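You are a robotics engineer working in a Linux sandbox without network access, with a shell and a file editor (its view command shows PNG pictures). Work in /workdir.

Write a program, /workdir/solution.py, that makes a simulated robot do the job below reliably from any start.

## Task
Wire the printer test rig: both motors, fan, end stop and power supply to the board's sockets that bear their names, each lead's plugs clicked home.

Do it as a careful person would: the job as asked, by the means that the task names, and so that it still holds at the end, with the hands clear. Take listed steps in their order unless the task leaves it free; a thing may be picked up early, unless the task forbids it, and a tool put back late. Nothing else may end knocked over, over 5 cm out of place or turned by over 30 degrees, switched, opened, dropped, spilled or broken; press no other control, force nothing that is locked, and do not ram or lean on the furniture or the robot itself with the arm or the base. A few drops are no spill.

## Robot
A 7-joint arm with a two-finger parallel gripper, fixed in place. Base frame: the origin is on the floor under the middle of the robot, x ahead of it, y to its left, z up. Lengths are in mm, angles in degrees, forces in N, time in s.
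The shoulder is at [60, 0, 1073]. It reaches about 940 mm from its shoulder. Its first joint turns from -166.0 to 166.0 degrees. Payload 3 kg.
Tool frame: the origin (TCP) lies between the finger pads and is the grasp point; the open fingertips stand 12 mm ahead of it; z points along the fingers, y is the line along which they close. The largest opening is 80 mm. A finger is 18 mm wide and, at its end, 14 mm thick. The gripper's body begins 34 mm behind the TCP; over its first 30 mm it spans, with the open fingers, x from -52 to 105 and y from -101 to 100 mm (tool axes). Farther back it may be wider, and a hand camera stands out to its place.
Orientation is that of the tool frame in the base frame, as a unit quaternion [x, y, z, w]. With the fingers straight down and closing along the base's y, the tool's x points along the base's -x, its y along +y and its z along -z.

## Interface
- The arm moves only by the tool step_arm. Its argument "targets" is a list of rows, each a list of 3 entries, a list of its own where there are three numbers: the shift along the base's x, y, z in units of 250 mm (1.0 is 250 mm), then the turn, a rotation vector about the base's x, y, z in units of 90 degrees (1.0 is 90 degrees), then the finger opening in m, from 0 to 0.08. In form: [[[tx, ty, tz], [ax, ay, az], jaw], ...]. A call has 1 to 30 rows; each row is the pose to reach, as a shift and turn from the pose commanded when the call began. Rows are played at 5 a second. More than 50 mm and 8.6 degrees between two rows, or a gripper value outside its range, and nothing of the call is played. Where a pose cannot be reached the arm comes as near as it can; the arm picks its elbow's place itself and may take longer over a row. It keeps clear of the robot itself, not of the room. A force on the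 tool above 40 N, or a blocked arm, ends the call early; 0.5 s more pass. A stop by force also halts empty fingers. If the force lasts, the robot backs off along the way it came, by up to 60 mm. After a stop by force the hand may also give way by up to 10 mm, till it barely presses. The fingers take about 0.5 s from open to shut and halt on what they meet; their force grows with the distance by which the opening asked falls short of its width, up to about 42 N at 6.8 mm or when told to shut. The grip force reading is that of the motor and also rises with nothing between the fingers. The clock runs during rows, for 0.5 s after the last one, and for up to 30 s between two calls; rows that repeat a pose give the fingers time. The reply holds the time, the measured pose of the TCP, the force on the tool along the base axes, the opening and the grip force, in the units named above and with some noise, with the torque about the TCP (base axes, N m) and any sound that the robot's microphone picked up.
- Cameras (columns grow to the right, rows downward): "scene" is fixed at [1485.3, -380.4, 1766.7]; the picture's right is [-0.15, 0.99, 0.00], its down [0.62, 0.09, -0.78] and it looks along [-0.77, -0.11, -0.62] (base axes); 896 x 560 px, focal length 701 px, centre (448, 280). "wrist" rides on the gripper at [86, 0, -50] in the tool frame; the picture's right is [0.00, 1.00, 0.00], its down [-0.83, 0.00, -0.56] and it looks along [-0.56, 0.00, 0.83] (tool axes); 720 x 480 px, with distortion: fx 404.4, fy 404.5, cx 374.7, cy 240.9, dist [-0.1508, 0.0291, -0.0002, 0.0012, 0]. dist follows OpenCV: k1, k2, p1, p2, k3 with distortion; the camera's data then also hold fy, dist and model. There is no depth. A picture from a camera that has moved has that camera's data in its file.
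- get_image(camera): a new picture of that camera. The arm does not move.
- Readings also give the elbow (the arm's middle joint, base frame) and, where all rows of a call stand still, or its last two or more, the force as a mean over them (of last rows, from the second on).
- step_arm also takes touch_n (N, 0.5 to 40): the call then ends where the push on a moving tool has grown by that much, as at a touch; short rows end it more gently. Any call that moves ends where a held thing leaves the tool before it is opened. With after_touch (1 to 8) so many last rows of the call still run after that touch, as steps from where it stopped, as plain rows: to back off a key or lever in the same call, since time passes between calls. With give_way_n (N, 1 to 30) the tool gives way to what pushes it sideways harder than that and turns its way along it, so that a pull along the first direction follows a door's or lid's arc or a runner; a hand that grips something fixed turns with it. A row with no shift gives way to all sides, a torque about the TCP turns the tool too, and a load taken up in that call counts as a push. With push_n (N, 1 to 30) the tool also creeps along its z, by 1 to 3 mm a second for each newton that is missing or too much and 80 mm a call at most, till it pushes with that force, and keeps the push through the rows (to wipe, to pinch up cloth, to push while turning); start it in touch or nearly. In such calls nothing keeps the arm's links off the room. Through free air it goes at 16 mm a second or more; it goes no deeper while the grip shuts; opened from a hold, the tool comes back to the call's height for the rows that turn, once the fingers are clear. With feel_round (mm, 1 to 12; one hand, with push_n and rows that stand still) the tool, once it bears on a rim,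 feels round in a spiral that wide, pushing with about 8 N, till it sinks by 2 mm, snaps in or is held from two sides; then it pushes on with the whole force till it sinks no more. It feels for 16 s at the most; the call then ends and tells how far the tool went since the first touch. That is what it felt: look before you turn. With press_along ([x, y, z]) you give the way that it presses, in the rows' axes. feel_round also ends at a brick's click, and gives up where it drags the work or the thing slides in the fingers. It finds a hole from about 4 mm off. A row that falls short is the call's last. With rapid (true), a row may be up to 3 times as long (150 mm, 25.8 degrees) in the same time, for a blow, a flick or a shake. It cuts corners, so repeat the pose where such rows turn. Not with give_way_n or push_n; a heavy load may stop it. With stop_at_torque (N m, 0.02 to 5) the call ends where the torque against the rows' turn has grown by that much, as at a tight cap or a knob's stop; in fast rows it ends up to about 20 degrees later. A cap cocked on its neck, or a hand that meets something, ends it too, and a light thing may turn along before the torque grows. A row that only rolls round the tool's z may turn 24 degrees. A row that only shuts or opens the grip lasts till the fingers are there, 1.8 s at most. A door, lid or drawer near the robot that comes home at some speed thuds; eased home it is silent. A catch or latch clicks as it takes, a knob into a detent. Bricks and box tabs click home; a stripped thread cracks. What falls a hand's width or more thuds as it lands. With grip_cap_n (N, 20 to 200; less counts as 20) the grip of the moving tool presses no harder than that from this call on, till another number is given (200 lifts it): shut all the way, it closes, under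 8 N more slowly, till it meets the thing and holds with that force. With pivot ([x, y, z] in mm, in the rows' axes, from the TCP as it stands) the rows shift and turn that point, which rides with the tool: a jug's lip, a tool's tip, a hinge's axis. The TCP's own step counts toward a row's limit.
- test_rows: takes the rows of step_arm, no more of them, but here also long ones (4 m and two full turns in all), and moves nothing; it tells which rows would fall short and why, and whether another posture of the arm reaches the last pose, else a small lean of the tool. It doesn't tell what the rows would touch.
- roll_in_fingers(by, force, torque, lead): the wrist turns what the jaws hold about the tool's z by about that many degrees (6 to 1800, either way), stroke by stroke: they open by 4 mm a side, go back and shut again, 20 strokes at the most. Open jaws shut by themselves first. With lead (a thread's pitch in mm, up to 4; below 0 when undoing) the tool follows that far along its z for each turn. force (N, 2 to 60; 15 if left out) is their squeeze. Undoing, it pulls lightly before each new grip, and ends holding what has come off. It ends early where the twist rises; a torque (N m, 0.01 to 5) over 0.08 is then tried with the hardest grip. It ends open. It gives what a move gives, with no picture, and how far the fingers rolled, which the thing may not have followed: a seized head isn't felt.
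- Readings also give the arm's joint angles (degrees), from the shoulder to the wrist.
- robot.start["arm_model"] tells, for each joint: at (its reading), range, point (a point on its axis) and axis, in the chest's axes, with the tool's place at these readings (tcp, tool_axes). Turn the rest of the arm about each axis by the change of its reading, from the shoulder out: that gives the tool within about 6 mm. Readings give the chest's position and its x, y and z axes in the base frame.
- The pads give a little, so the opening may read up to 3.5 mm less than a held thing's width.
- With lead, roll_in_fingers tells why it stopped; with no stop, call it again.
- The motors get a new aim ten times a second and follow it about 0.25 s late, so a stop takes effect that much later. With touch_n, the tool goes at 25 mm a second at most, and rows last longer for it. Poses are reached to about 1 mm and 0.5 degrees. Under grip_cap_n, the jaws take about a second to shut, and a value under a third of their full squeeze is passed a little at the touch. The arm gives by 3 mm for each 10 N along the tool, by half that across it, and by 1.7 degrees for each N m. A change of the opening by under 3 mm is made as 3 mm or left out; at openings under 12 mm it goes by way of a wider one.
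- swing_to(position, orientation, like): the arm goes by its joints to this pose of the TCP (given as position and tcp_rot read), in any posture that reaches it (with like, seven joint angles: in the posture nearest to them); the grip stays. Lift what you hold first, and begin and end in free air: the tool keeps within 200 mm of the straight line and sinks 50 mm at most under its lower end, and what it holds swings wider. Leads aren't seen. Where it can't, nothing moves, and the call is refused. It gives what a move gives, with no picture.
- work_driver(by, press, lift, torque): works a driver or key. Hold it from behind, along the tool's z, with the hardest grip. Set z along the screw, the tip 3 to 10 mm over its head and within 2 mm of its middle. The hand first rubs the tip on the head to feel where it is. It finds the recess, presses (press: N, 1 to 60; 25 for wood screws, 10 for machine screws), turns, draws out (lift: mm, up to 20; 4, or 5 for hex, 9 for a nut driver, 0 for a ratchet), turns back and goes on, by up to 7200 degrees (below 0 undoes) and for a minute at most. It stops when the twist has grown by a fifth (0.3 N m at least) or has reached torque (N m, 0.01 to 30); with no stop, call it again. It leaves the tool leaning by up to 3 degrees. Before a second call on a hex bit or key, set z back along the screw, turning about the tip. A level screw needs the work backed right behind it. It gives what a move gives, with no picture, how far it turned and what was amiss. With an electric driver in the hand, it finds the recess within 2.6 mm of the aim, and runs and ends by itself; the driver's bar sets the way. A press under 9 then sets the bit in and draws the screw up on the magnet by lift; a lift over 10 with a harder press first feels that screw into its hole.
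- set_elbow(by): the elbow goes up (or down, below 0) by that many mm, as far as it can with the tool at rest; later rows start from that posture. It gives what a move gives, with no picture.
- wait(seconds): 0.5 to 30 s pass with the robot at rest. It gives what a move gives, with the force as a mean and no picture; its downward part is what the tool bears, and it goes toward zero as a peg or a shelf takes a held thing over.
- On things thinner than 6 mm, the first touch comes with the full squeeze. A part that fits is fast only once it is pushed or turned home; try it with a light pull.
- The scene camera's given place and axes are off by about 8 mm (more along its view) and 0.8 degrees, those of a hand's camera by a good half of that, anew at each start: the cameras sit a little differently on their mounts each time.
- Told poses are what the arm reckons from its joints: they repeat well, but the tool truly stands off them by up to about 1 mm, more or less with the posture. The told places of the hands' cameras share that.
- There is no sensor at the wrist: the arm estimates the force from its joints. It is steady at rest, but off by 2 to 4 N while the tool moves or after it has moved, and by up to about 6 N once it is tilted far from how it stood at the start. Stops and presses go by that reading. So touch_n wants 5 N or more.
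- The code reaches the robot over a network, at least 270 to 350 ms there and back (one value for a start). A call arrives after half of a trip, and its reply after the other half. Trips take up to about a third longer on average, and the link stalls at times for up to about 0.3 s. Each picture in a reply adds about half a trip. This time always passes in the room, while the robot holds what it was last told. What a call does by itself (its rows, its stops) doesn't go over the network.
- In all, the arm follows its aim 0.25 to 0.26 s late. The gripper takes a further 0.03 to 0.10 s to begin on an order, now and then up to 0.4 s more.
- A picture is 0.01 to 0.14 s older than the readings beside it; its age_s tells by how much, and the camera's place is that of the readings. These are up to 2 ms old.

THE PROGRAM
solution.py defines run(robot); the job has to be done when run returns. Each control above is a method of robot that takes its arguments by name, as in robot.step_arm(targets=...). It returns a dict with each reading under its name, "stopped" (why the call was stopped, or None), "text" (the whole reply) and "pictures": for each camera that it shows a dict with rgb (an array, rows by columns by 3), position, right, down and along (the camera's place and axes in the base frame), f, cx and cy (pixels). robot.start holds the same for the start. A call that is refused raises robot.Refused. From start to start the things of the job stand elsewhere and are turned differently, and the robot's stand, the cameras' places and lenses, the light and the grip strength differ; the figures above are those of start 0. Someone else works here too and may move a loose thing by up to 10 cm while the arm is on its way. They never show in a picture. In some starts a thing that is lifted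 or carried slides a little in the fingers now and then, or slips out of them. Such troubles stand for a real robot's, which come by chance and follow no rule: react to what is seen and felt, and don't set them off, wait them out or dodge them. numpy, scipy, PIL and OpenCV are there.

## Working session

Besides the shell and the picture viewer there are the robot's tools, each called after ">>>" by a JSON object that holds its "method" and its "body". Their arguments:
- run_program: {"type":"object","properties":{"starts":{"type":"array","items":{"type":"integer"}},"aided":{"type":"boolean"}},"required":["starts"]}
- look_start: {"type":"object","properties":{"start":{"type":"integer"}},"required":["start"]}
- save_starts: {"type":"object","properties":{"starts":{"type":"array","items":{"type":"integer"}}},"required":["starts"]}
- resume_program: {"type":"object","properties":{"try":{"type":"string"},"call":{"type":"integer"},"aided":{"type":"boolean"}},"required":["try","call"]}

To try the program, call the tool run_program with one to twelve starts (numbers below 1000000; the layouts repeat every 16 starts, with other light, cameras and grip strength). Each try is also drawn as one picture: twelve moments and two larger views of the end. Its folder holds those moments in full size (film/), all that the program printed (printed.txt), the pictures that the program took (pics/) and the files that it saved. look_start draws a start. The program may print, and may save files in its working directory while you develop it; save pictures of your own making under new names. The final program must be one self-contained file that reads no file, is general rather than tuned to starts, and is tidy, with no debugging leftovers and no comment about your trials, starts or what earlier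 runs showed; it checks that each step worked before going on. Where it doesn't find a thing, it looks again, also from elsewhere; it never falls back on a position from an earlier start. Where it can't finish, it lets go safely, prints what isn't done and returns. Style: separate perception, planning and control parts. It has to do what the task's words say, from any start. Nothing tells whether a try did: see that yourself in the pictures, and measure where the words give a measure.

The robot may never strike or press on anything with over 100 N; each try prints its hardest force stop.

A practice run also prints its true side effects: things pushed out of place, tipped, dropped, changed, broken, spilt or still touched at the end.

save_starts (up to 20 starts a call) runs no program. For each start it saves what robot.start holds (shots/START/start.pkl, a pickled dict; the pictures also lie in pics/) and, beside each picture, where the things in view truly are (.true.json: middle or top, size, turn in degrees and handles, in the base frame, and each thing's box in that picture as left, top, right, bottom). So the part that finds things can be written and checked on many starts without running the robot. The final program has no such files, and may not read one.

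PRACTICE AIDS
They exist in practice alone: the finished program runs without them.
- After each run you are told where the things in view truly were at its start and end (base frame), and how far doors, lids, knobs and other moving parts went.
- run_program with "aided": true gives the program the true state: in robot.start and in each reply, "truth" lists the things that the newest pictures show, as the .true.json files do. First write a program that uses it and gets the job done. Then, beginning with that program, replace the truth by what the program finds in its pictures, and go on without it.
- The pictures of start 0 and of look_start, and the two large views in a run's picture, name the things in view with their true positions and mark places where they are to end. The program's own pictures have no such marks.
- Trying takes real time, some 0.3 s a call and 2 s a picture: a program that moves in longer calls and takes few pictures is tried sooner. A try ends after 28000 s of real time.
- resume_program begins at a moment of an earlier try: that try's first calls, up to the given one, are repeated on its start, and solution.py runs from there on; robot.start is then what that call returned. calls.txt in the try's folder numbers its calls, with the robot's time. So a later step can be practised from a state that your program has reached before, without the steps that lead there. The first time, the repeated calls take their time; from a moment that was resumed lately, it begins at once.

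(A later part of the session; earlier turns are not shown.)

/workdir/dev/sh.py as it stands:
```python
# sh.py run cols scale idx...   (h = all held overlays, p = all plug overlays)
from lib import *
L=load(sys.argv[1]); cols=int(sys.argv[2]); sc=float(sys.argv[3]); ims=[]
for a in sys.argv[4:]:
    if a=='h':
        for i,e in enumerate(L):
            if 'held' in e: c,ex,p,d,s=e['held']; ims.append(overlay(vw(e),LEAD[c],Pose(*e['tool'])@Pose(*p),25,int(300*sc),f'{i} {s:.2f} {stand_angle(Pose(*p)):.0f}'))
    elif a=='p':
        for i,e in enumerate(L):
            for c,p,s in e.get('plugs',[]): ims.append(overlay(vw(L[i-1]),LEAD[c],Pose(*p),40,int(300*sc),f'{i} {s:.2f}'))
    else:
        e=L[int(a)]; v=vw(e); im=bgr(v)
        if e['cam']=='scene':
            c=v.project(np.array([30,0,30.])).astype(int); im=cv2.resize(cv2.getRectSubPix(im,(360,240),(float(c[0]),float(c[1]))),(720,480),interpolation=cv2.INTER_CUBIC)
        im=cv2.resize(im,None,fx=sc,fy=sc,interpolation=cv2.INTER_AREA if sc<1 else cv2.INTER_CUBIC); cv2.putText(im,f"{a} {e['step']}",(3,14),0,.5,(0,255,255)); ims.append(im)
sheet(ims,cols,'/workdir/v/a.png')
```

```bash
cd /workdir && grep -v '^     \[' runs/017_start7/printed.txt | cut -c1-170
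```

```text
[0|0] find_rig red 
   rig [613.3 -54.3 879.6] -0.19 mount [ 6.8 -0.8  5. ] [-0.36, -0.33, 0.37] [0.9599999785423279, 0.9900000095367432, 1.059999942779541]
[10|15] pick red board FAN
   #7 plug [-29.5 305.8   5.7] dir 176 dip -2 roll 4 sc 0.94 err [1.3 0.6 0. ] 2
   #7 plug [-33.3 258.    5.6] dir 175 dip -3 roll 1 sc 0.94 err [ 0.4  0.8 -0. ] 3
   grasp [-4.4 -0.   0. ] [-26.5 305.5  13. ] open 29 w 16.0 cost 2.0 others 45
   grasp [-4.7 -0.   0. ] [-30.3 257.8  13. ] open 28 w 16.0 cost 2.0 others 17
   took w 15.3 f 18.4 off [ 0.4 -0.4  0.4]
   #9 held [3.4 1.3 7.3] 92 sc 0.67 w 15.3 exp [3.4 7.8] 91 true [3.1 0.3 7.3] (91, 1)
[23|36] stand_up red board FAN
   walls [(2.7, [27.0, 133.0, 50.0], 0), (5.0, [91.0, 42.0, 60.0], 0)]
   #10 held [-4.6  1.  11.6] 26 sc 0.65 w 15.6 exp [-0.4 11.6] 25 true [-3.5  0.1  9.7] (28, 0)
[29|52] insert red board FAN
   #11 held [-4.7  1.2 11.7] 26 sc 0.70 w 15.6 exp [-4.6 11.6] 26 true [-3.6  0.5 10.1] (28, 0)
   mouth [0.3 0.4 0. ]
[45|84] pick red FAN
   #14 plug [ 59.4 127.6  45.9] dir 19 dip 2 roll 3 sc 0.93 err [-0.4 -0.1 -0.8] 178
   grasp [-160.5   -0.     0. ] [ 56.6 126.6  54. ] open 29 w 16.0 cost 9.9 others 2641
   took w 15.3 f 18.7 off [-0.2 -0.5  0.4]
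   #16 held [ 3.2 -0.4  7.3] 91 sc 0.61 w 15.3 exp [3.4 8.3] 88 true [ 3.9 -0.2  7.4] (90, 0)
[59|109] stand_up red FAN
   walls [(1.2, [7.0, -128.0, 24.0], 0), (2.1, [91.0, -38.0, 60.0], 0)]
   #17 held [-2.5  1.2 13.8] 14 sc 0.59 w 15.3 exp [-0.5 11.5] 25 true [-2.4  0.7 13.1] (18, 0)
[66|131] insert red FAN
   #18 held [-2.8  1.3 13.6] 15 sc 0.65 w 15.3 exp [-2.5 13.8] 14 true [-2.8  0.3 12.6] (11, 0)
   mouth [0.7 0.6 0. ]
[79|156] pick green board Y MOTOR
   #21 plug [ 89.7 323.1   4.6] dir 157 dip -4 roll 4 sc 0.92 err [ 1.6  0.7 -1. ] 5
   grasp [-22.9  -0.    0. ] [ 92.5 321.9  13. ] open 29 w 16.0 cost 3.4 others 343
   took w 15.3 f 18.7 off [ 0.2 -0.3 -0.3]
   #23 held [4.4 1.2 6.5] 91 sc 0.83 w 15.3 exp [3.3 7.8] 91 true [ 4.6 -0.   6. ] (90, 0)
[92|174] stand_up green board Y MOTOR
   walls [(4.0, [27.0, 133.0, 50.0], 0), (5.6, [91.0, 42.0, 60.0], 0)]
   #24 held [-3.   1.1 10.3] 27 sc 0.72 w 15.6 exp [ 0.8 11.1] 25 true [-1.8  0.4  8.9] (26, 0)
[98|190] insert green board Y MOTOR
   #25 held [-3.5  1.3 10.4] 26 sc 0.79 w 15.6 exp [-3.  10.3] 27 true [-2.3  0.5  8.8] (28, 0)
   mouth [0.8 0.4 0. ]
[113|220] pick green Y MOTOR
   #28 plug [ 69.2 144.2  46.7] dir 7 dip 4 roll 0 sc 0.92 err [-0.5  0.6 -1. ] 175
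   grasp [-173.2   -0.     0. ] [ 66.3 143.9  54. ] open 28 w 16.0 cost 9.5 others 2920
   took w 15.3 f 18.2 off [ 0.1 -0.4  0.1]
   #30 held [ 3.5 -0.4  6.8] 91 sc 0.72 w 15.3 exp [2.9 7.2] 86 true [ 3.5 -0.6  6.5] (91, -1)
[127|244] stand_up green Y MOTOR
   walls [(0.2, [91.0, -38.0, 60.0], 0), (2.4, [7.0, -128.0, 24.0], 0)]
   #31 held [-3.   1.  12.5] 19 sc 0.69 w 15.3 exp [-0. 11.] 25 true [-2.5 -0.2 11.8] (19, 0)
[134|264] insert green Y MOTOR
   #32 held [-3.   1.5 13.3] 16 sc 0.75 w 15.3 exp [-3.  12.5] 19 true [-2.8  0.1 12. ] (18, 0)
   mouth [0.7 0.6 0. ]
[146|285] pick yellow board POWER
   #35 none; truth [array([  61. , -237.4,    5.7]), array([  71.2, -284.3,    5.7])]
   #38 none; truth [array([  61. , -237.4,    5.7]), array([  71.2, -284.3,    5.7])]
   #41 plug [  62.2 -236.2    4.7] dir -168 dip -1 roll 0 sc 0.91 err [ 1.2  1.1 -1. ] 1
   #41 plug [  71.6 -283.5    5. ] dir -168 dip -2 roll 0 sc 0.91 err [ 0.4  0.8 -0.7] 2
   grasp [12.2 -0.   0. ] [  65.1 -235.6   13. ] open 28 w 16.0 cost 1.7 others 38
   grasp [11.8 -0.   0. ] [  74.5 -282.9   13. ] open 28 w 16.0 cost 1.8 others 36
   took w 15.3 f 18.8 off [ 0.5 -0.3  0.5]
   #43 held [4.3 0.8 7.4] 92 sc 0.71 w 15.3 exp [3.4 8.7] 91 true [4.4 0.2 7.3] (90, 0)
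[171|318] stand_up yellow board POWER
   walls [(3.4, [7.0, -128.0, 24.0], 0), (6.6, [-1.0, -118.0, 24.0], 90)]
   #44 held [-4.2  1.2 11.5] 26 sc 0.71 w 15.6 exp [ 0.3 12. ] 25 true [-3.9  0.3  9.9] (29, 0)
[177|333] insert yellow board POWER
   #45 held [-5.4  1.2 11.6] 28 sc 0.69 w 15.6 exp [-4.2 11.5] 26 true [-3.3  0.2  9.9] (27, 0)
   mouth [0.3 0.4 0. ]
[192|367] pick yellow POWER SUPPLY
   #48 plug [ 42.1 210.2  11.7] dir 108 dip 34 roll 11 sc 0.91 err [ 0.9  0.1 -1.2] 1
   grasp [-61.6 -20.    0. ] [ 44.  205.8  19.7] open 31 w 16.0 cost 1.4 others 3
   took w 16.2 f 17.0 off [ 0.3 -0.5  0.2]
   #50 held [4.  1.7 7.5] 30 sc 0.64 w 16.2 exp [ 2.3 10.1] 36 true [ 4.4 -0.2  7. ] (31, 4)
[205|386] insert yellow POWER SUPPLY
   #51 held [3.3 1.6 7.7] 31 sc 0.67 w 16.2 exp [4.  7.5] 30 true [ 3.8 -0.3  6.1] (32, 0)
   mouth [0.5 0.6 0. ]
[218|411] pick blue board X MOTOR
   #54 none; truth [array([   0.7, -454.5,    5.7]), array([   7.8, -492.5,    5.7])]
   #57 none; truth [array([   0.7, -454.5,    5.7]), array([   7.8, -492.5,    5.7])]
   #60 plug [   1.1 -453.8    5.5] dir -163 dip -1 roll 18 sc 0.91 err [ 0.4  0.7 -0.2] 1
   #60 plug [   7.2 -492.1    5.7] dir -167 dip -1 roll 17 sc 0.90 err [-0.6  0.5  0. ] 1
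   grasp [36.9 -0.   0. ] [   3.9 -452.9   13. ] open 31 w 16.0 cost 7.5 others 389
   grasp [13.1 -0.   0. ] [  10.1 -491.4   13. ] open 28 w 16.0 cost 7.3 others 361
   took w 15.3 f 18.7 off [ 0.  -0.   0.9]
   #62 held [5.8 0.9 8.3] 91 sc 0.76 w 15.3 exp [2.8 7.9] 89 true [ 6.4 -0.3  7.9] (90, 1)
[243|446] stand_up blue board X MOTOR
   walls [(6.5, [7.0, -128.0, 24.0], 0), (9.7, [-1.0, -118.0, 24.0], 90)]
   #63 held [-0.   1.3  6. ] -13 sc 0.66 w 15.6 exp [ 1.1 13.4] 25 true [-0.7 -0.1  3. ] (134, 0)
[251|470] insert blue board X MOTOR
   #64 held [-1.2  1.2  2.9] -46 sc 0.86 w 15.6 exp [-0.  6.] -13 true [-0.9 -0.1  2.6] (134, 0)
   mouth [0.5 0.3 0. ]
X motor lead: the plug can not go in as it is held
[258|488] put_down blue 
[266|506] pick blue board X MOTOR
   #67 plug [  45.6 -291.8    5.8] dir -95 dip 2 roll 18 sc 0.91 err [-0.1  1.2  0.1] 2
   #67 plug [   9.9 -232.8    5.2] dir 175 dip -3 roll 3 sc 0.88 err [ 0.9  0.9 -1.4] 3
   grasp [84.7 -0.   0. ] [  45.9 -288.9   13. ] open 34 w 16.0 cost 3.7 others 53
   grasp [ 5.4 -0.   0. ] [  12.9 -233.    13. ] open 32 w 16.0 cost 2.8 others 178
   took w 15.3 f 18.3 off [0.3 0.4 0.7]
   #69 held [4.5 1.1 8.1] 92 sc 0.78 w 15.3 exp [3.3 8.4] 92 true [ 4.8 -0.4  7. ] (91, 0)
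[280|524] stand_up blue board X MOTOR
   walls [(2.1, [7.0, -128.0, 24.0], 0), (5.3, [-1.0, -118.0, 24.0], 90)]
   #70 held [-0.5  1.  11.7] 8 sc 0.61 w 15.3 exp [ 0.  12.9] 25 true [-2.6 -0.3 11.4] (37, 0)
[286|538] insert blue board X MOTOR
   #71 held [-1.7  1.4 11.9] 12 sc 0.73 w 15.3 exp [-0.5 11.7] 8 true [-2.3  0.3 11.8] (17, 0)
   mouth [0.7 0.5 0. ]
[301|570] pick blue X MOTOR
   #74 plug [  56.8 -125.2   19.4] dir -85 dip 23 roll 34 sc 0.92 err [ 1.6  0.9 -2.5] 12
   grasp [74.6 -0.  -8. ] [  55.4 -122.1   28.9] open 36 w 16.0 cost 7.5 others 354
   took w 15.6 f 19.0 off [-0.2  0.4  0.7]
   #76 held [4.1 0.2 9.7] 60 sc 0.78 w 15.6 exp [2.8 9.2] 56 true [ 4.7 -0.4  9.5] (60, 2)
[314|591] stand_up blue X MOTOR
   walls [(0.2, [91.0, 42.0, 60.0], 0), (3.7, [7.0, -128.0, 24.0], 0)]
   #77 held [-0.4  1.1 11. ] 5 sc 0.59 w 15.6 exp [ 1.1 11.9] 25 true [-0.7  0.5  9.8] (39, 0)
[320|606] insert blue X MOTOR
   #78 held [-1.   1.4 11.8] 8 sc 0.72 w 15.6 exp [-0.4 11. ] 5 true [-1.   0.  10.4] (14, 0)
   mouth [0.2 0.5 0. ]
[332|626] pick white board END STOP
   #81 none; truth [array([ -14.6, -349.8,    5.7]), array([ -28.5, -395.9,    5.7])]
   #84 none; truth [array([ -14.6, -349.8,    5.7]), array([ -28.5, -395.9,    5.7])]
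   #87 plug [ -15.1 -349.7    6.5] dir 164 dip -1 roll 8 sc 0.91 err [-0.4  0.2  0.8] 1
   #87 plug [ -28.4 -395.5    6.6] dir 165 dip -2 roll 7 sc 0.85 err [0.1 0.4 1. ] 2
   grasp [-15.7  -0.    0. ] [ -12.2 -350.5   13. ] open 31 w 16.0 cost 2.1 others 130
   grasp [-15.1 -10.    0. ] [ -24.1 -396.7   14.3] open 30 w 16.0 cost 2.2 others 51
   took w 15.3 f 18.6 off [ 0.3 -0.2  0.1]
   #89 held [3.2 1.4 7.3] 91 sc 0.78 w 15.3 exp [3.4 6.8] 90 true [ 2.9 -0.   6.6] (90, 1)
[357|669] stand_up white board END STOP
   walls [(4.5, [7.0, -128.0, 24.0], 0), (7.6, [-1.0, -118.0, 24.0], 90)]
   #90 held [5.1 1.2 4. ] -13 sc 0.43 w 15.6 exp [-0.5 11.4] 25 true [3.2 0.1 6.1] (121, 0)
   #90 held [3.7 1.3 6.3] -58 sc 1.00 w 15.6 exp [-0.5 11.4] -90 true [3.2 0.1 6.1] (121, 0)
   #90 held [3.7 1.3 6.4] -57 sc 1.00 w 15.6 exp [-0.5 11.4] -30 true [3.2 0.1 6.1] (121, 0)
   #90 held [2.7 1.2 2.3] 77 sc 0.41 w 15.6 exp [-0.5 11.4] 30 true [3.2 0.1 6.1] (121, 0)
   #90 held [3.7 1.3 6.3] 122 sc 1.00 w 15.6 exp [-0.5 11.4] 90 true [3.2 0.1 6.1] (121, 0)
[365|691] insert white board END STOP
end stop lead: the plug can not go in as it is held
[366|698] put_down white 
[375|718] pick white board END STOP
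   #93 plug [  17.4 -239.1   12.2] dir -171 dip -27 roll 5 sc 0.90 err [-0.6  0.5 -0.2] 3
   #93 plug [  47.3 -298.5    6. ] dir -49 dip 0 roll 3 sc 0.87 err [-0.7  1.3  0.3] 180
   grasp [ 18.7 -20.    8. ] [  23.2 -238.9   18.9] open 25 w 16.0 cost 9.4 others 431
   grasp [131.4  -0.    0. ] [  45.3 -296.3   13. ] open 29 w 16.0 cost 1.6 others 79
   took w 15.3 f 18.9 off [ 0.5 -0.   0.2]
   #95 held [ 3.3 -0.4  7. ] 92 sc 0.75 w 15.3 exp [2.7 6.8] 90 true [ 4.4 -1.   6.8] (90, 0)
[389|741] stand_up white board END STOP
   walls [(4.9, [7.0, -128.0, 24.0], 0), (6.7, [-1.0, -118.0, 24.0], 90)]
   #96 held [3.7 0.9 4.6] 62 sc 0.31 w 15.6 exp [-0.3 11.2] 25 true [ 0.9 -0.   4.7] (111, 0)
   #96 held [0.6 0.9 4.5] -81 sc 0.72 w 15.6 exp [-0.3 11.2] -90 true [ 0.9 -0.   4.7] (111, 0)
   #96 held [1.1 0.9 5.7] -66 sc 0.73 w 15.6 exp [-0.3 11.2] -30 true [ 0.9 -0.   4.7] (111, 0)
   #96 held [0.6 0.9 2.2] 73 sc 0.62 w 15.6 exp [-0.3 11.2] 30 true [ 0.9 -0.   4.7] (111, 0)
   #96 held [0.2 0.9 3. ] 100 sc 0.70 w 15.6 exp [-0.3 11.2] 90 true [ 0.9 -0.   4.7] (111, 0)
[395|758] insert white board END STOP
end stop lead: the plug can not go in as it is held
[396|765] put_down white 
[405|785] pick white board END STOP
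   #99 none; truth [array([  17.1, -268.5,    6.7]), array([  21.1, -247.5,   13.4])]
   #102 none; truth [array([  17.1, -268.5,    6.7]), array([  21.1, -247.5,   13.4])]
   #105 none; truth [array([  17.1, -268.5,    6.7]), array([  21.1, -247.5,   13.4])]
   #108 none; truth [array([  17.1, -268.5,    6.7]), array([  21.1, -247.5,   13.4])]
   #111 plug [  15.9 -267.4    6.6] dir 21 dip 7 roll 12 sc 0.72 err [-1.2  1.1 -0.2] 165
   grasp [-139.2  -10.     0. ] [  12.1 -269.3   14.3] open 36 w 16.0 cost 15.0 others 973
   took w 15.3 f 18.9 off [0.6 0.9 2.1]
   #113 held [ 0.7 -0.  12.9] 110 sc 0.79 w 15.3 exp [1.3 9.4] 78 true [ 8.3 -0.1 13.4] (91, -1)
[444|856] stand_up white board END STOP
   walls []
end stop lead: the plug can not be stood up as it is held
[445|859] put_down white 
[452|874] pick white board END STOP
   #116 plug [  -8.3 -238.2    7.5] dir 112 dip 1 roll 7 sc 0.87 err [-0.   1.  -0.2] 3
   #116 plug [  37.3 -235.7    6.8] dir 135 dip 5 roll 3 sc 0.84 err [ 1.2 -0.5  0. ] 169
   grasp [-67.8  -0.    0. ] [  -7.2 -241.    13. ] open 24 w 16.0 cost 3.8 others 327
   grasp [-45.5  -0.    0. ] [  39.4 -237.8   13. ] open 29 w 16.0 cost 1.6 others 324
   took w 15.3 f 17.7 off [0.1 0.2 3.4]
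   #118 held [ 2.   1.5 10.2] 95 sc 0.69 w 15.3 exp [3.  9.7] 85 true [1.1 0.6 8.6] (96, 0)
[465|894] stand_up white board END STOP
   walls [(2.3, [7.0, -128.0, 24.0], 0), (5.5, [-1.0, -118.0, 24.0], 90)]
   #119 held [-4.5  1.2 13.8] 10 sc 0.71 w 15.3 exp [-3.6 14.2] 25 true [-5.4  0.1 12.8] (16, 0)
[471|909] insert white board END STOP
   #120 held [-6.1  1.3 14. ] 11 sc 0.74 w 15.3 exp [-4.5 13.8] 10 true [-5.6  0.4 12.8] (4, 0)
   mouth [0.4 0.4 0. ]
end stop lead: the plug did not click home
[518|996] put_down white 
[526|1014] pick white board END STOP
   #123 plug [  27.4 -276.6   12.2] dir 143 dip -24 roll 87 sc 0.87 err [-0.5 -0.4  0.7] 82
   #123 plug [  41.2 -236.2    7.6] dir -131 dip 5 roll 1 sc 0.77 err [ 0.1  0.7 -0.1] 168
   grasp [-37. -20.   0.] [  30.9 -279.3   15.7] open 24 w 11.0 cost 13.0 others 1199
   grasp [49. -0.  0.] [  43.2 -233.9   13.3] open 28 w 16.0 cost 9.5 others 800
   took w 15.3 f 19.1 off [ 0.6 -0.5  3.5]
   #125 held [2.4 0.9 9.5] 85 sc 0.80 w 15.3 exp [3.  8.8] 84 true [ 3.5 -0.5  9.5] (96, 0)
[540|1037] stand_up white board END STOP
   walls [(2.2, [7.0, -128.0, 24.0], 0), (5.5, [-1.0, -118.0, 24.0], 90)]
   #126 held [-4.7  1.5 15.4] 18 sc 0.66 w 15.3 exp [-2.1 13.1] 25 true [-4.2  0.6 14.2] (20, 0)
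[546|1051] insert white board END STOP
   #127 held [-4.7  0.9 15.5] 14 sc 0.82 w 15.3 exp [-4.7 15.4] 18 true [-4.3  0.4 14.7] (17, 0)
   mouth [0.1 0.3 0. ]
end stop lead: the plug did not click home
[593|1142] put_down white 
[601|1161] pick white board END STOP
   #130 plug [  23.  -275.1   10. ] dir 151 dip -3 roll 87 sc 0.88 err [-1.1  0.1  1.4] 70
   #130 plug [  36.7 -232.4    9.8] dir -122 dip 3 roll 15 sc 0.81 err [0.5 1.5 1.1] 173
   grasp [-19.5 -10.    0. ] [  26.4 -276.9   14.8] open 20 w 11.0 cost 11.1 others 858
   grasp [57.6 -0.  -8. ] [  37.5 -229.4   16.9] open 30 w 16.0 cost 10.7 others 937
   took w 15.3 f 18.4 off [0.5 0.2 0.1]
   #132 held [3.4 0.4 9.2] 84 sc 0.72 w 15.3 exp [3.4 7.2] 90 true [ 4.7 -0.   9.6] (96, -1)
[615|1185] stand_up white board END STOP
   walls [(2.1, [7.0, -128.0, 24.0], 0), (5.3, [-1.0, -118.0, 24.0], 90)]
   #133 held [-4.3  1.4 14.7] 23 sc 0.71 w 15.3 exp [-1.1 13.2] 25 true [-3.7  0.8 14.1] (22, 0)
[621|1200] insert white board END STOP
   #134 held [-4.6  0.9 15.6] 15 sc 0.62 w 15.3 exp [-4.3 14.7] 23 true [-3.6 -0.3 13.7] (22, 0)
   mouth [0.5 0.3 0. ]
end stop lead: the plug did not click home
Traceback (most recent call last):
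  File "solution.py", line 1481, in g
    try: r=f(*a,**k)
           ~^^^^^^^^
  File "solution.py", line 1315, in insert
    raise Setback('the plug did not click home')
<run_path>.Setback: the plug did not click home

During handling of the above exception, another exception occurred:

Traceback (most recent call last):
  File "solution.py", line 1417, in wire
    self.let_go()
    ~~~~~~~~~~~^^
  File "solution.py", line 1521, in _lg2
    if G['setbacks']>MAXSET: raise Enough()
                             ^^^^^^^^^^^^^^
<run_path>.Enough
cpu 137 
```

```bash
cd /workdir && cat runs/017_start4/printed.txt | cut -c1-170 | head -120
```

```text
[0|0] find_rig red 
   rig [513.9  -3.8 879.9] 0.09 mount [ -4.2   2.6 -10.9] [-0.08, 0.19, 0.3] [1.0099999904632568, 1.0, 0.9900000095367432]
[10|14] pick red board FAN
   #7 plug [ 35.1 260.1   5.2] dir 168 dip 0 roll 2 sc 0.93 err [ 1.1  1.5 -0.2] 1
   #7 plug [ 24.6 213.2   5.2] dir 167 dip 0 roll 1 sc 0.93 err [ 1.7  1.6 -0.2] 1
   grasp [-12.4  -0.    0. ] [ 38.  259.4  13. ] open 29 w 16.0 cost 1.6 others 146
   grasp [-32.5  -0.    0. ] [ 27.5 212.6  13. ] open 35 w 16.0 cost 4.3 others 32
   took w 15.4 f 18.0 off [-0.3  0.2 -0.2]
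   #9 held [3.9 1.4 7.3] 99 sc 0.77 w 15.4 exp [2.5 7.5] 90 true [3.4 0.  6.2] (91, 0)
[23|34] stand_up red board FAN
   walls [(4.3, [27.0, 133.0, 50.0], 0), (5.6, [91.0, 42.0, 60.0], 0)]
   REFUSED swing_to it found no way there; nothing moved
     [26] [ 44.  132.8  60.2] F [-0.1  1.4 -0.4] w 15.4 17.9 stopped in row 4: the force on the tool changed by as much as was aske 
   #10 held [-4.2  1.2 10.2] 14 sc 0.64 w 15.4 exp [-0.4 12.4] 25 true [-3.9 -0.1  8.5] (32, 0)
[29|48] insert red board FAN
     [31] [29.5 87.2 55.7] F [-6.2 -3.8  7.3] w 15.4 31.3 the force on the tool passed its limit at 40 N (the readings are from  
   REFUSED swing_to it found no way there; nothing moved
   REFUSED swing_to it found no way there; nothing moved
     [37] [13.3 10.  39.2] F [-3.7 -0.5  2.9] w 15.4 30.7 the force on the tool passed its limit at 42 N (the readings are from  
   #11 held [-8.4  1.   8. ] 16 sc 0.63 w 15.4 exp [-4.2 10.2] 14 true [-6.9 -0.1  6.6] (19, 0)
   mouth [0.1 0.1 0. ]
     [42] [-10.3  -1.1  46.7] F [-2.2 -0.2  9.8] w 15.4 31.2  
     [43] [-10.2  -1.1  46.7] F [-6.3 -1.6 21.6] w 15.4 30.5  
     [44] [-9.  -0.9 46.2] F [-5.5 -2.  26.1] w 15.4 31.2  
     [47] [-7.1 -0.4 45.2] F [1.6 0.2 5.5] w 15.4 30.7  
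     [48] [-7.2 -0.6 43.1] F [-0.3 -1.  13.4] w 15.4 30.5  
     [49] [-7.2 -0.4 39.7] F [-4.5 -0.2 16.1] w 15.4 31.5  snap
[53|90] pick red FAN
   #14 plug [ 82.1 139.4  46.4] dir 20 dip 1 roll 2 sc 0.92 err [-0.6  0.6  0. ] 179
   grasp [-159.8   -0.     0. ] [ 79.3 138.4  54. ] open 29 w 16.0 cost 9.5 others 2395
   took w 15.4 f 20.0 off [ 0.5 -0.2 -0.2]
   #16 held [ 2.6 -0.5  7. ] 92 sc 0.72 w 15.4 exp [2.5 7.6] 89 true [2.8 1.  6.5] (90, 0)
[68|118] stand_up red FAN
   walls [(1.2, [7.0, -128.0, 24.0], 0), (2.1, [91.0, -38.0, 60.0], 0)]
   #17 held [-4.4  0.9 10.3] 24 sc 0.74 w 15.4 exp [-0.9 11. ] 25 true [-4.5 -0.5 10.1] (26, 0)
[75|143] insert red FAN
     [77] [   5.8 -122.5   39. ] F [-3.8  2.9  7.6] w 15.2 31.2 the force on the tool passed its limit at 47 N (the readings are from  
     [80] [ 48.3 -85.6  35.7] F [-5.2  6.5  8.1] w 15.4 30.6 the force on the tool passed its limit at 43 N (the readings are from  
   #18 held [-6.9  1.2  2.4] 41 sc 0.84 w 15.4 exp [-4.4 10.3] 24 true [-6.8 -0.3  1.4] (8, 0)
   mouth [0.2 0.3 0. ]
fan lead: the plug can not go in as it is held
[83|159] put_down red 
[90|175] pick red FAN
   #21 plug [71.3 71.5 19.8] dir -148 dip -15 roll 61 sc 0.91 err [ 1.8  1.5 -1.4] 22
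   grasp None
fan lead: no plug can be gripped where it lies, so it is laid anew
[96|180] unplug red board FAN
   took w 15.4 f 18.4 off [-0.  -0.4 -0.1]
     [102] [-4.5  0.2 67.4] F [ 0.2  1.5 -1.2] w 15.4 31.1  pop
   #22 held [-2.5  1.   9. ] 27 sc 0.74 w 15.4 exp [-1.1  7.9] 25 true [-1.4 -0.4  7.8] (28, 0)
[103|196] insert red board FAN
     [106] [ -4.7  -0.1 232.5] F [-0.2  1.2  0.2] w 0.0 24.6 stopped in row 5: the held thing left the tool; the commanded pose is  thud
fan lead: stopped in row 5: the held thing left the tool; the commanded pose is now the measured one
[110|207] pick red board FAN
   #25 plug [-24.6  43.2  23.9] dir 125 dip -3 roll 84 sc 0.92 err [1.  1.8 0.5] 7
   #25 plug [64.4 62.3 16. ] dir -98 dip -4 roll 1 sc 0.92 err [0.2 2.1 0.7] 1
   grasp [-44.9  -0.    8. ] [-24.   39.6  35. ] open 29 w 11.0 cost 13.4 others 642
   grasp None
   took w 10.3 f 17.2 off [-0.5 -0.3 -0.3]
   #27 held [ 5.5  1.2 10.6] 90 sc 0.82 w 10.3 exp [ 2.9 11.4] 92 true [ 5.   0.  10.8] (90, 10)
[123|234] stand_up red board FAN
   walls [(0.8, [8.0, 33.0, 25.0], 0), (0.8, [8.0, 66.0, 25.0], 0)]
   REFUSED swing_to it found no way there; nothing moved
     [126] [25.5 33.6 45.7] F [ 0.5  0.1 -0.4] w 10.3 17.3 stopped in row 4: the force on the tool changed by as much as was aske 
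fan lead: something is in the way of the plug
[127|246] put_down red 
[136|266] pick red board FAN
   #30 plug [ 30.3 238.5   8.1] dir 160 dip -2 roll 88 sc 0.93 err [ 2.4  0.6 -0.3] 178
   #30 plug [ 92.6 313.4   9.7] dir -88 dip -3 roll 51 sc 0.87 err [-0.9  1.2  0.3] 4
   grasp [-20.3  -0.    0. ] [ 33.1 237.4  19. ] open 24 w 11.0 cost 3.9 others 34
   grasp [ 82.2  -0.  -16. ] [ 89.5 316.8  20.1] open 26 w 11.0 cost 12.9 others 475
   took w 10.3 f 17.5 off [ 0.1 -0.2  0.6]
   #32 held [ 4.1  1.5 10.3] 92 sc 0.80 w 10.3 exp [ 3.2 11.5] 91 true [ 3.7 -0.7 10.8] (91, 35)
[149|283] stand_up red board FAN
   walls [(2.1, [27.0, 133.0, 50.0], 0), (4.1, [91.0, 42.0, 60.0], 0)]
     [152] [ 43.4 132.4  64.7] F [-0.2  0.1  1.1] w 10.3 17.6 stopped in row 4: the force on the tool changed by as much as was aske 
   #33 held [-7.   1.  15.9] 28 sc 0.65 w 10.3 exp [-2.4 13.7] 25 true [-5.9 -0.9 13.8] (26, -4)
[155|299] insert red board FAN
   #34 held [-7.1 -0.5 15.8] 21 sc 0.72 w 10.1 exp [-7.  15.9] 28 true [-4.9 -0.1 13.2] (28, -6)
   mouth [-0.2 -0.2  0. ]
     [163] [ -0.2 -12.8  53.2] F [-1.8  1.3  7.9] w 10.1 31.4  
     [164] [ -0.2 -13.   53.1] F [-2.1  1.5 17.5] w 10.1 31.2  
     [165] [ -0.  -13.9  52.7] F [-4.3  0.2 22.1] w 10.1 31.1  
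     [166] [  0.2 -14.4  52.1] F [-5.5 -0.2 23. ] w 10.1 30.8  
     [167] [  0.2 -14.4  51.2] F [-4.9 -1.2 24.8] w 10.1 31.2  
     [168] [  0.4 -15.1  50.5] F [-4.9  0.2 26. ] w 10.1 30.7  
     [172] [  1.8 -12.7  50.5] F [-3.2  2.7 12.8] w 10.1 31.3  
     [173] [  1.8 -13.3  50.2] F [-5.2  2.1 19.8] w 10.1 31.0  
     [174] [  1.9 -14.1  49.9] F [-5.3 -0.1 24.4] w 10.1 30.6  
     [175] [  2.5 -14.9  49.2] F [-5.6 -1.4 24.8] w 10.3 31.4  
     [176] [  2.5 -15.3  48.9] F [-4.6 -2.7 26.7] w 10.1 30.9  
     [180] [ -2.6 -12.3  48.9] F [-1.4  1.2  8.5] w 10.1 31.0  
     [181] [ -2.3 -13.4  48.4] F [-4.5  0.5 19.8] w 10.3 30.9  
     [182] [ -1.9 -13.9  47.9] F [-4.3 -1.5 22.4] w 10.3 31.0  
     [183] [ -1.3 -15.4  45.9] F [-3.3 -3.8 19.2] w 10.3 31.4  
     [184] [ -1.2 -16.1  44.7] F [-1.4 -6.  21.1] w 10.3 31.4  
     [189] [  4.1 -12.8  45.8] F [-3.1  2.2 12.9] w 10.3 31.0  
     [190] [  4.3 -14.8  43.5] F [-2.8 -3.1 17.2] w 10.3 31.2  
     [191] [  4.4 -16.   42.1] F [-3.5 -5.6 18.5] w 10.3 31.3  
     [192] [  4.3 -17.   40.2] F [-4.3 -7.9 18.4] w 10.3 30.4  
     [198] [ -4.8 -12.7  39.5] F [-2.9  1.1 11. ] w 10.3 31.1  
     [199] [ -4.4 -13.6  37.3] F [-3.5 -1.4 14.8] w 10.3 30.3  
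     [200] [ -4.2 -13.6  37.1] F [-4.6 -1.4 19.8] w 10.3 30.8  
fan lead: the plug did not click home
[202|385] put_down red 
[210|404] pick red board FAN
   #37 plug [ 41.4 251.2   9.2] dir 84 dip 0 roll 50 sc 0.91 err [-0.1 -0.  -0.2] 179
   #37 plug [ 66.3 295.    9.4] dir -117 dip 1 roll 55 sc 0.88 err [0.5 1.8 0. ] 1
   grasp [-75.9  -0.   16. ] [ 38.1 247.4  20.3] open 27 w 11.0 cost 13.4 others 378
   grasp [ 62.6  -0.  -16. ] [ 64.8 299.1  20.6] open 29 w 11.0 cost 9.6 others 659
   took w 10.3 f 17.5 off [ 0.  -0.1  1.4]
   #39 held [ 4.4 -0.9 13.7] 93 sc 0.54 w 10.3 exp [ 3.  12.7] 89 true [ 4.8 -1.5 15.1] (90, 1)
[223|423] stand_up red board FAN
   walls [(3.4, [27.0, 133.0, 50.0], 0), (4.8, [8.0, 66.0, 25.0], 0)]
   #40 held [-6.4  1.3 18.6] 38 sc 0.46 w 10.1 exp [-4.4 17.1] 25 true [-7.3 -0.1 17.5] (26, -4)
   #40 held [-7.2  1.3 19.8] -63 sc 0.56 w 10.1 exp [-4.4 17.1] -90 true [-7.3 -0.1 17.5] (26, -4)
   #40 held [-4.8  1.3 19.3] -38 sc 0.65 w 10.1 exp [-4.4 17.1] -30 true [-7.3 -0.1 17.5] (26, -4)
   #40 held [-7.   1.3 17.2] 20 sc 0.52 w 10.1 exp [-4.4 17.1] 30 true [-7.3 -0.1 17.5] (26, -4)
   #40 held [-7.3  1.3 19.9] 117 sc 0.58 w 10.1 exp [-4.4 17.1] 90 true [-7.3 -0.1 17.5] (26, -4)
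[229|438] insert red board FAN
```

```bash
cd /workdir && awk '$1>=241 && $1<=252 || $1>=356 && $1<=365 || $1>=388 && $1<=395 || $1>=279 && $1<=286' runs/017_start7/calls.log | cut -c1-230; echo; awk '$1>=22 && $1<=38' runs/017_start4/calls.log | cut -c1-260
```

```text
241 pick blue board X MOTOR 444.7 3  [   3.8 -452.6   13.9] [36.8 -0.1  0.1] F [-0.2 -1.6 -0. ] 15.3 18.7 [-25.  52. -26.  71.  22.  62. -89.] | 
242 pick blue board X MOTOR 446.1 2  [   3.6 -452.4   43.6] [36.8 -0.1  0.1] F [ 0.3 -1.  -1.6] 15.3 19.0 [-25.  49. -26.  70.  21.  65. -89.] | 
244 stand_up blue board X MOTOR 453.8 21  [  29.6 -230.7  305.3] [-0.1 35.9  0.1] F [ 0.2 -2.1  0.5] 15.3 18.8 [ -4.  -0. -24. 113.  27.  38. -45.] | 
245 stand_up blue board X MOTOR 458.3 18  [  25.  -128.7   55.1] [-2.2 20.8  4.6] F [-0.1 -1.   2.5] 15.3 18.1 [  3.  16. -21. 126.  38.  24. -47.] | 
246 stand_up blue board X MOTOR 461.6 ('SWING', array([-20.,  16.,   0., 136.,   0.,  -6., -20.]))  [  25.1 -128.6   55.9] [-0.3 36.   0. ] F [ 0.2 -2.4 -1.3] 15.6 18.9 [-62.  21.  44. 136.   2.  -5. -26.] | 
247 stand_up blue board X MOTOR 462.8 1  [  25.2 -128.2   55.6] [-0.3 36.   0. ] F [ 0.2 -2.1 -1.1] 15.6 19.2 [-62.  21.  44. 136.   2.  -5. -26.] | 
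248 stand_up blue board X MOTOR 464.5 4 8 [  25.4 -127.8   34.4] [-0.3 36.   0.2] F [-0.8 -1.9  1.3] 15.6 19.0 [-58.  24.  40. 136.   1.  -8. -26.] | 
249 stand_up blue board X MOTOR 468.4 15  [  -1.1 -128.    47.1] [ 0.2 26.2 -0.1] F [ 0.3 -1.1 -0.4] 15.6 18.8 [-59.  16.  39. 137.  -0.   6. -22.] | 
250 stand_up blue board X MOTOR 470.0 3  [   3.6 -127.5   66.9] [ 0.2 25.9 -0.2] F [ 0.9 -1.4  0.1] 15.6 19.5 [-61.  13.  42. 136.   2.  10. -23.] | 
252 insert blue board X MOTOR 472.8 1  [   3.7 -127.6   66.4] [ 0.2 25.9 -0.2] F [ 0.8 -1.4 -0.4] 15.6 19.3 [-61.  14.  42. 136.   1.  10. -23.] | 
279 pick blue board X MOTOR 524.5 2  [  12.8 -232.7   42.7] [ 5.6 -0.1 -0.2] F [-0.4 -0.9 -0.8] 15.3 18.3 [-24.  24.  -4. 108.   2.  48. -33.] | 
281 stand_up blue board X MOTOR 529.1 4  [  24.9 -128.6   53.6] [-2.5 20.6  4.9] F [ 0.1 -1.7  0.4] 15.3 18.0 [-24.  15.   7. 127.  24.  21. -37.] | 
282 stand_up blue board X MOTOR 531.3 ('SWING', array([-20.,  16.,   0., 136.,   0.,  -6., -20.]))  [  24.2 -128.    54. ] [-0.2 36.2  0.1] F [ 0.1 -2.4 -1.3] 15.3 18.4 [-63.  21.  43. 137.  -2.  -6. -23.] | 
283 stand_up blue board X MOTOR 533.0 4 8 [  24.4 -128.6   33.9] [-0.2 36.2 -0. ] F [-0.3 -0.9  1.3] 15.3 17.8 [-58.  24.  39. 136.  -2.  -8. -24.] | 
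284 stand_up blue board X MOTOR 537.0 15  [   0.1 -127.7   46.4] [ 0.2 26.3 -0. ] F [ 6.  -1.7 -1.1] 15.6 17.9 [-61.  16.  41. 137.  -3.   6. -20.] | 
285 stand_up blue board X MOTOR 538.5 3  [   2.9 -128.4   65.3] [ 0.  26.   0.2] F [-0.2 -1.7 -1.9] 15.3 17.7 [-64.  14.  44. 136.  -1.   9. -22.] | 
356 pick white board END STOP 668.7 2  [ -11.8 -350.6   43.3] [-15.6  -0.    0. ] F [ 0.  -0.8 -0.4] 15.3 18.5 [-23.  32. -16.  97.  11.  53. -27.] | 
358 stand_up white board END STOP 675.8 18  [  29.1 -230.2  305. ] [ 0.  36.   0.2] F [-0.3 -1.2  0.1] 15.3 18.6 [-17.  -0. -11. 113.  27.  38. -46.] | 
359 stand_up white board END STOP 680.4 18  [  23.8 -128.5   52.2] [-2.5 20.8  4.9] F [-0.8 -2.6  0.1] 15.3 17.8 [-11.  15.  -6. 127.  31.  22. -42.] | 
360 stand_up white board END STOP 683.1 ('SWING', array([-20.,  16.,   0., 137.,   0.,  -7., -20.]))  [  24.7 -128.    52.1] [-0.3 35.9  0. ] F [-0.4 -1.7 -0.5] 15.6 18.6 [-62.  21.  43. 136.   1.  -6. -25.] | 
361 stand_up white board END STOP 684.3 1  [  24.7 -128.    52. ] [-0.3 35.9  0. ] F [-0.4 -1.7 -0.5] 15.6 18.8 [-62.  21.  43. 136.   1.  -6. -25.] | 
362 stand_up white board END STOP 686.0 4 8 [  24.5 -127.3   34.2] [-0.4 35.7  0.4] F [-0.7 -0.6  5. ] 15.6 18.7 [-59.  24.  40. 136.   0.  -8. -26.] | 
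363 stand_up white board END STOP 689.9 15  [  -0.4 -127.9   44.6] [ 0.2 26.   0.1] F [-0.2 -0.2 -0.5] 15.6 18.9 [-59.  16.  39. 137.  -1.   6. -22.] | 
364 stand_up white board END STOP 691.4 3  [   3.8 -127.7   64.5] [ 0.2 26.   0.1] F [ 0.1 -0.8 -1.5] 15.6 18.2 [-62.  14.  42. 136.   1.   9. -23.] | 
388 pick white board END STOP 740.9 2  [  45.4 -296.2   43.5] [131.3  -0.    0.1] F [-1.4 -0.4  0.1] 15.3 18.7 [ -36.   34.    6.   92.   -5.   54. -159.] | 
390 stand_up white board END STOP 748.0 18  [  24.9 -127.8   53.3] [-2.  20.7  4.9] F [-0.7 -1.9  0. ] 15.3 18.4 [-16.  15.  -1. 127.  29.  22. -41.] | 
391 stand_up white board END STOP 750.6 ('SWING', array([-20.,  16.,   0., 136.,   0.,  -7., -20.]))  [  24.2 -128.7   52.8] [-0.  36.1 -0. ] F [ 0.1 -0.7 -0.3] 15.6 17.0 [-62.  21.  43. 136.   3.  -6. -28.] | 
392 stand_up white board END STOP 752.3 4 8 [  24.6 -127.8   34.9] [-0.1 36.   0.2] F [-1.4 -1.8  4.3] 15.6 17.6 [-59.  24.  40. 136.   2.  -8. -28.] | 
393 stand_up white board END STOP 756.2 15  [  -1.1 -128.1   45.7] [-0.1 26.   0.1] F [ 0.8 -1.1 -0.5] 15.6 17.1 [-60.  16.  40. 137.  -3.   6. -21.] | 
394 stand_up white board END STOP 757.8 3  [   4.3 -127.6   65.3] [ 0.  26.1  0.2] F [ 1.2 -1.6 -1. ] 15.6 17.5 [-63.  14.  43. 136.  -0.   9. -22.] | 

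22 pick red board FAN 33.6 2  [ 27.6 212.6  42.6] [-32.6   0.2   0.1] F [ 0.3 -0.5 -0.3] 15.4 17.6 [ -8.  10.  31. 132.  -8.  40.  62.] | 
24 stand_up red board FAN 37.9 7  [ 43.1 132.6  79.7] [ 3.1 18.4 -6.3] F [-1.2  0.   0.9] 15.4 18.3 [-12.  -1.  27. 144. -24.  23.  34.] | 
25 stand_up red board FAN 40.0 4  [ 44.2 132.4  79.8] [-0.  41.8 -0.1] F [ 1.3  0.4 -2.5] 15.4 17.5 [ -18.    1.   26.  140. -113.    6.  119.] | 
26 stand_up red board FAN 42.1 4 8 [ 44.  132.8  60.2] [-0.  41.9 -0.1] F [-0.1  1.4 -0.4] 15.4 17.9 [ -59.    8.   68.  140. -117.   13.  119.] | stopped in row 4: the force on the tool changed by as much as was asked; the commanded pose now lies on the row's
27 stand_up red board FAN 46.2 16  [ 19.1 132.5  71. ] [ 0.1 26.5  0.3] F [ 6.3  0.4 -0.9] 15.6 18.4 [-87.  20.  97. 147. -73.  23.  71.] | 
28 stand_up red board FAN 47.6 3  [ 23.1 132.9  90.8] [-0.  26.2  0.2] F [ 0.8  1.2 -0.8] 15.4 18.1 [-91.  24. 102. 147. -70.  28.  68.] | 
30 insert red board FAN 50.0 1  [ 23.1 132.8  91. ] [-0.  26.2  0.2] F [ 0.8  1.3 -0.8] 15.4 31.1 [-91.  24. 102. 147. -70.  28.  68.] | 
31 insert red board FAN 52.0 ('SWING', array([ 18.,  -6.,   0., 148.,   0.,  21.,  17.]))  [29.5 87.2 55.7] [-5.1 24.8  0.3] F [-6.2 -3.8  7.3] 15.4 31.3 [-86.  16.  90. 147. -69.  19.  69.] | stops so far: 1, the hardest at 40 N stopped: the force on the tool
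32 insert red board FAN 53.2 2  [ 23.5 134.   90.2] [ 0.7 18.3 -2.1] F [ 0.6  0.8 -0.4] 15.4 31.2 [-87.  25. 101. 144. -57.  36.  57.] | stops so far: 1, the hardest at 40 N
33 insert red board FAN 56.9 14  [ 55.2 112.6 304.2] [ 0.3 14.  -0.2] F [ 0.2  0.3 -0.3] 15.4 31.0 [-93.  36. 121. 120. -40.  71.  40.] | stops so far: 1, the hardest at 40 N
34 insert red board FAN 58.4 1  [ 55.2 112.6 304.2] [ 0.2 14.  -0.1] F [ 0.1  0.2 -0.3] 15.4 30.4 [-93.  36. 121. 120. -40.  71.  40.] | stops so far: 1, the hardest at 40 N
35 insert red board FAN 59.8 1  [ 55.2 112.6 304.2] [ 0.2 14.  -0.1] F [ 0.1  0.1 -0.3] 15.4 30.6 [-93.  36. 121. 120. -40.  71.  40.] | stops so far: 1, the hardest at 40 N
36 insert red board FAN 64.0 17  [-5.7 -0.9 64.1] [ 0.3 14.1 -0.2] F [ 0.4 -1.1 -0.6] 15.4 31.2 [-105.   41.   99.  150.  -66.   43.   44.] | stops so far: 1, the hardest at 40 N
37 insert red board FAN 65.9 ('SWING', array([ -1.,  -9.,   0., 155.,   0.,  20.,  -1.]))  [13.3 10.  39.2] [11.3 13.6  0.1] F [-3.7 -0.5  2.9] 15.4 30.7 [-96.  31.  89. 148. -57.  31.  28.] | stops so far: 2, the hardest at 42 N stopped: the force on the tool
38 insert red board FAN 67.2 2  [-6.2 -0.9 63.7] [ 0.  13.8  0.1] F [-0.3 -0.3  0.2] 15.4 31.2 [-110.   30.  103.  151.  -55.   34.   38.] | stops so far: 2, the hardest at 42 N
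```

```bash
cd /workdir && python3 dev/sh.py 17.7 3 0.62 62 63 69 70 89 90 95 96 118 119 120 134
```

```text
(no output)
```

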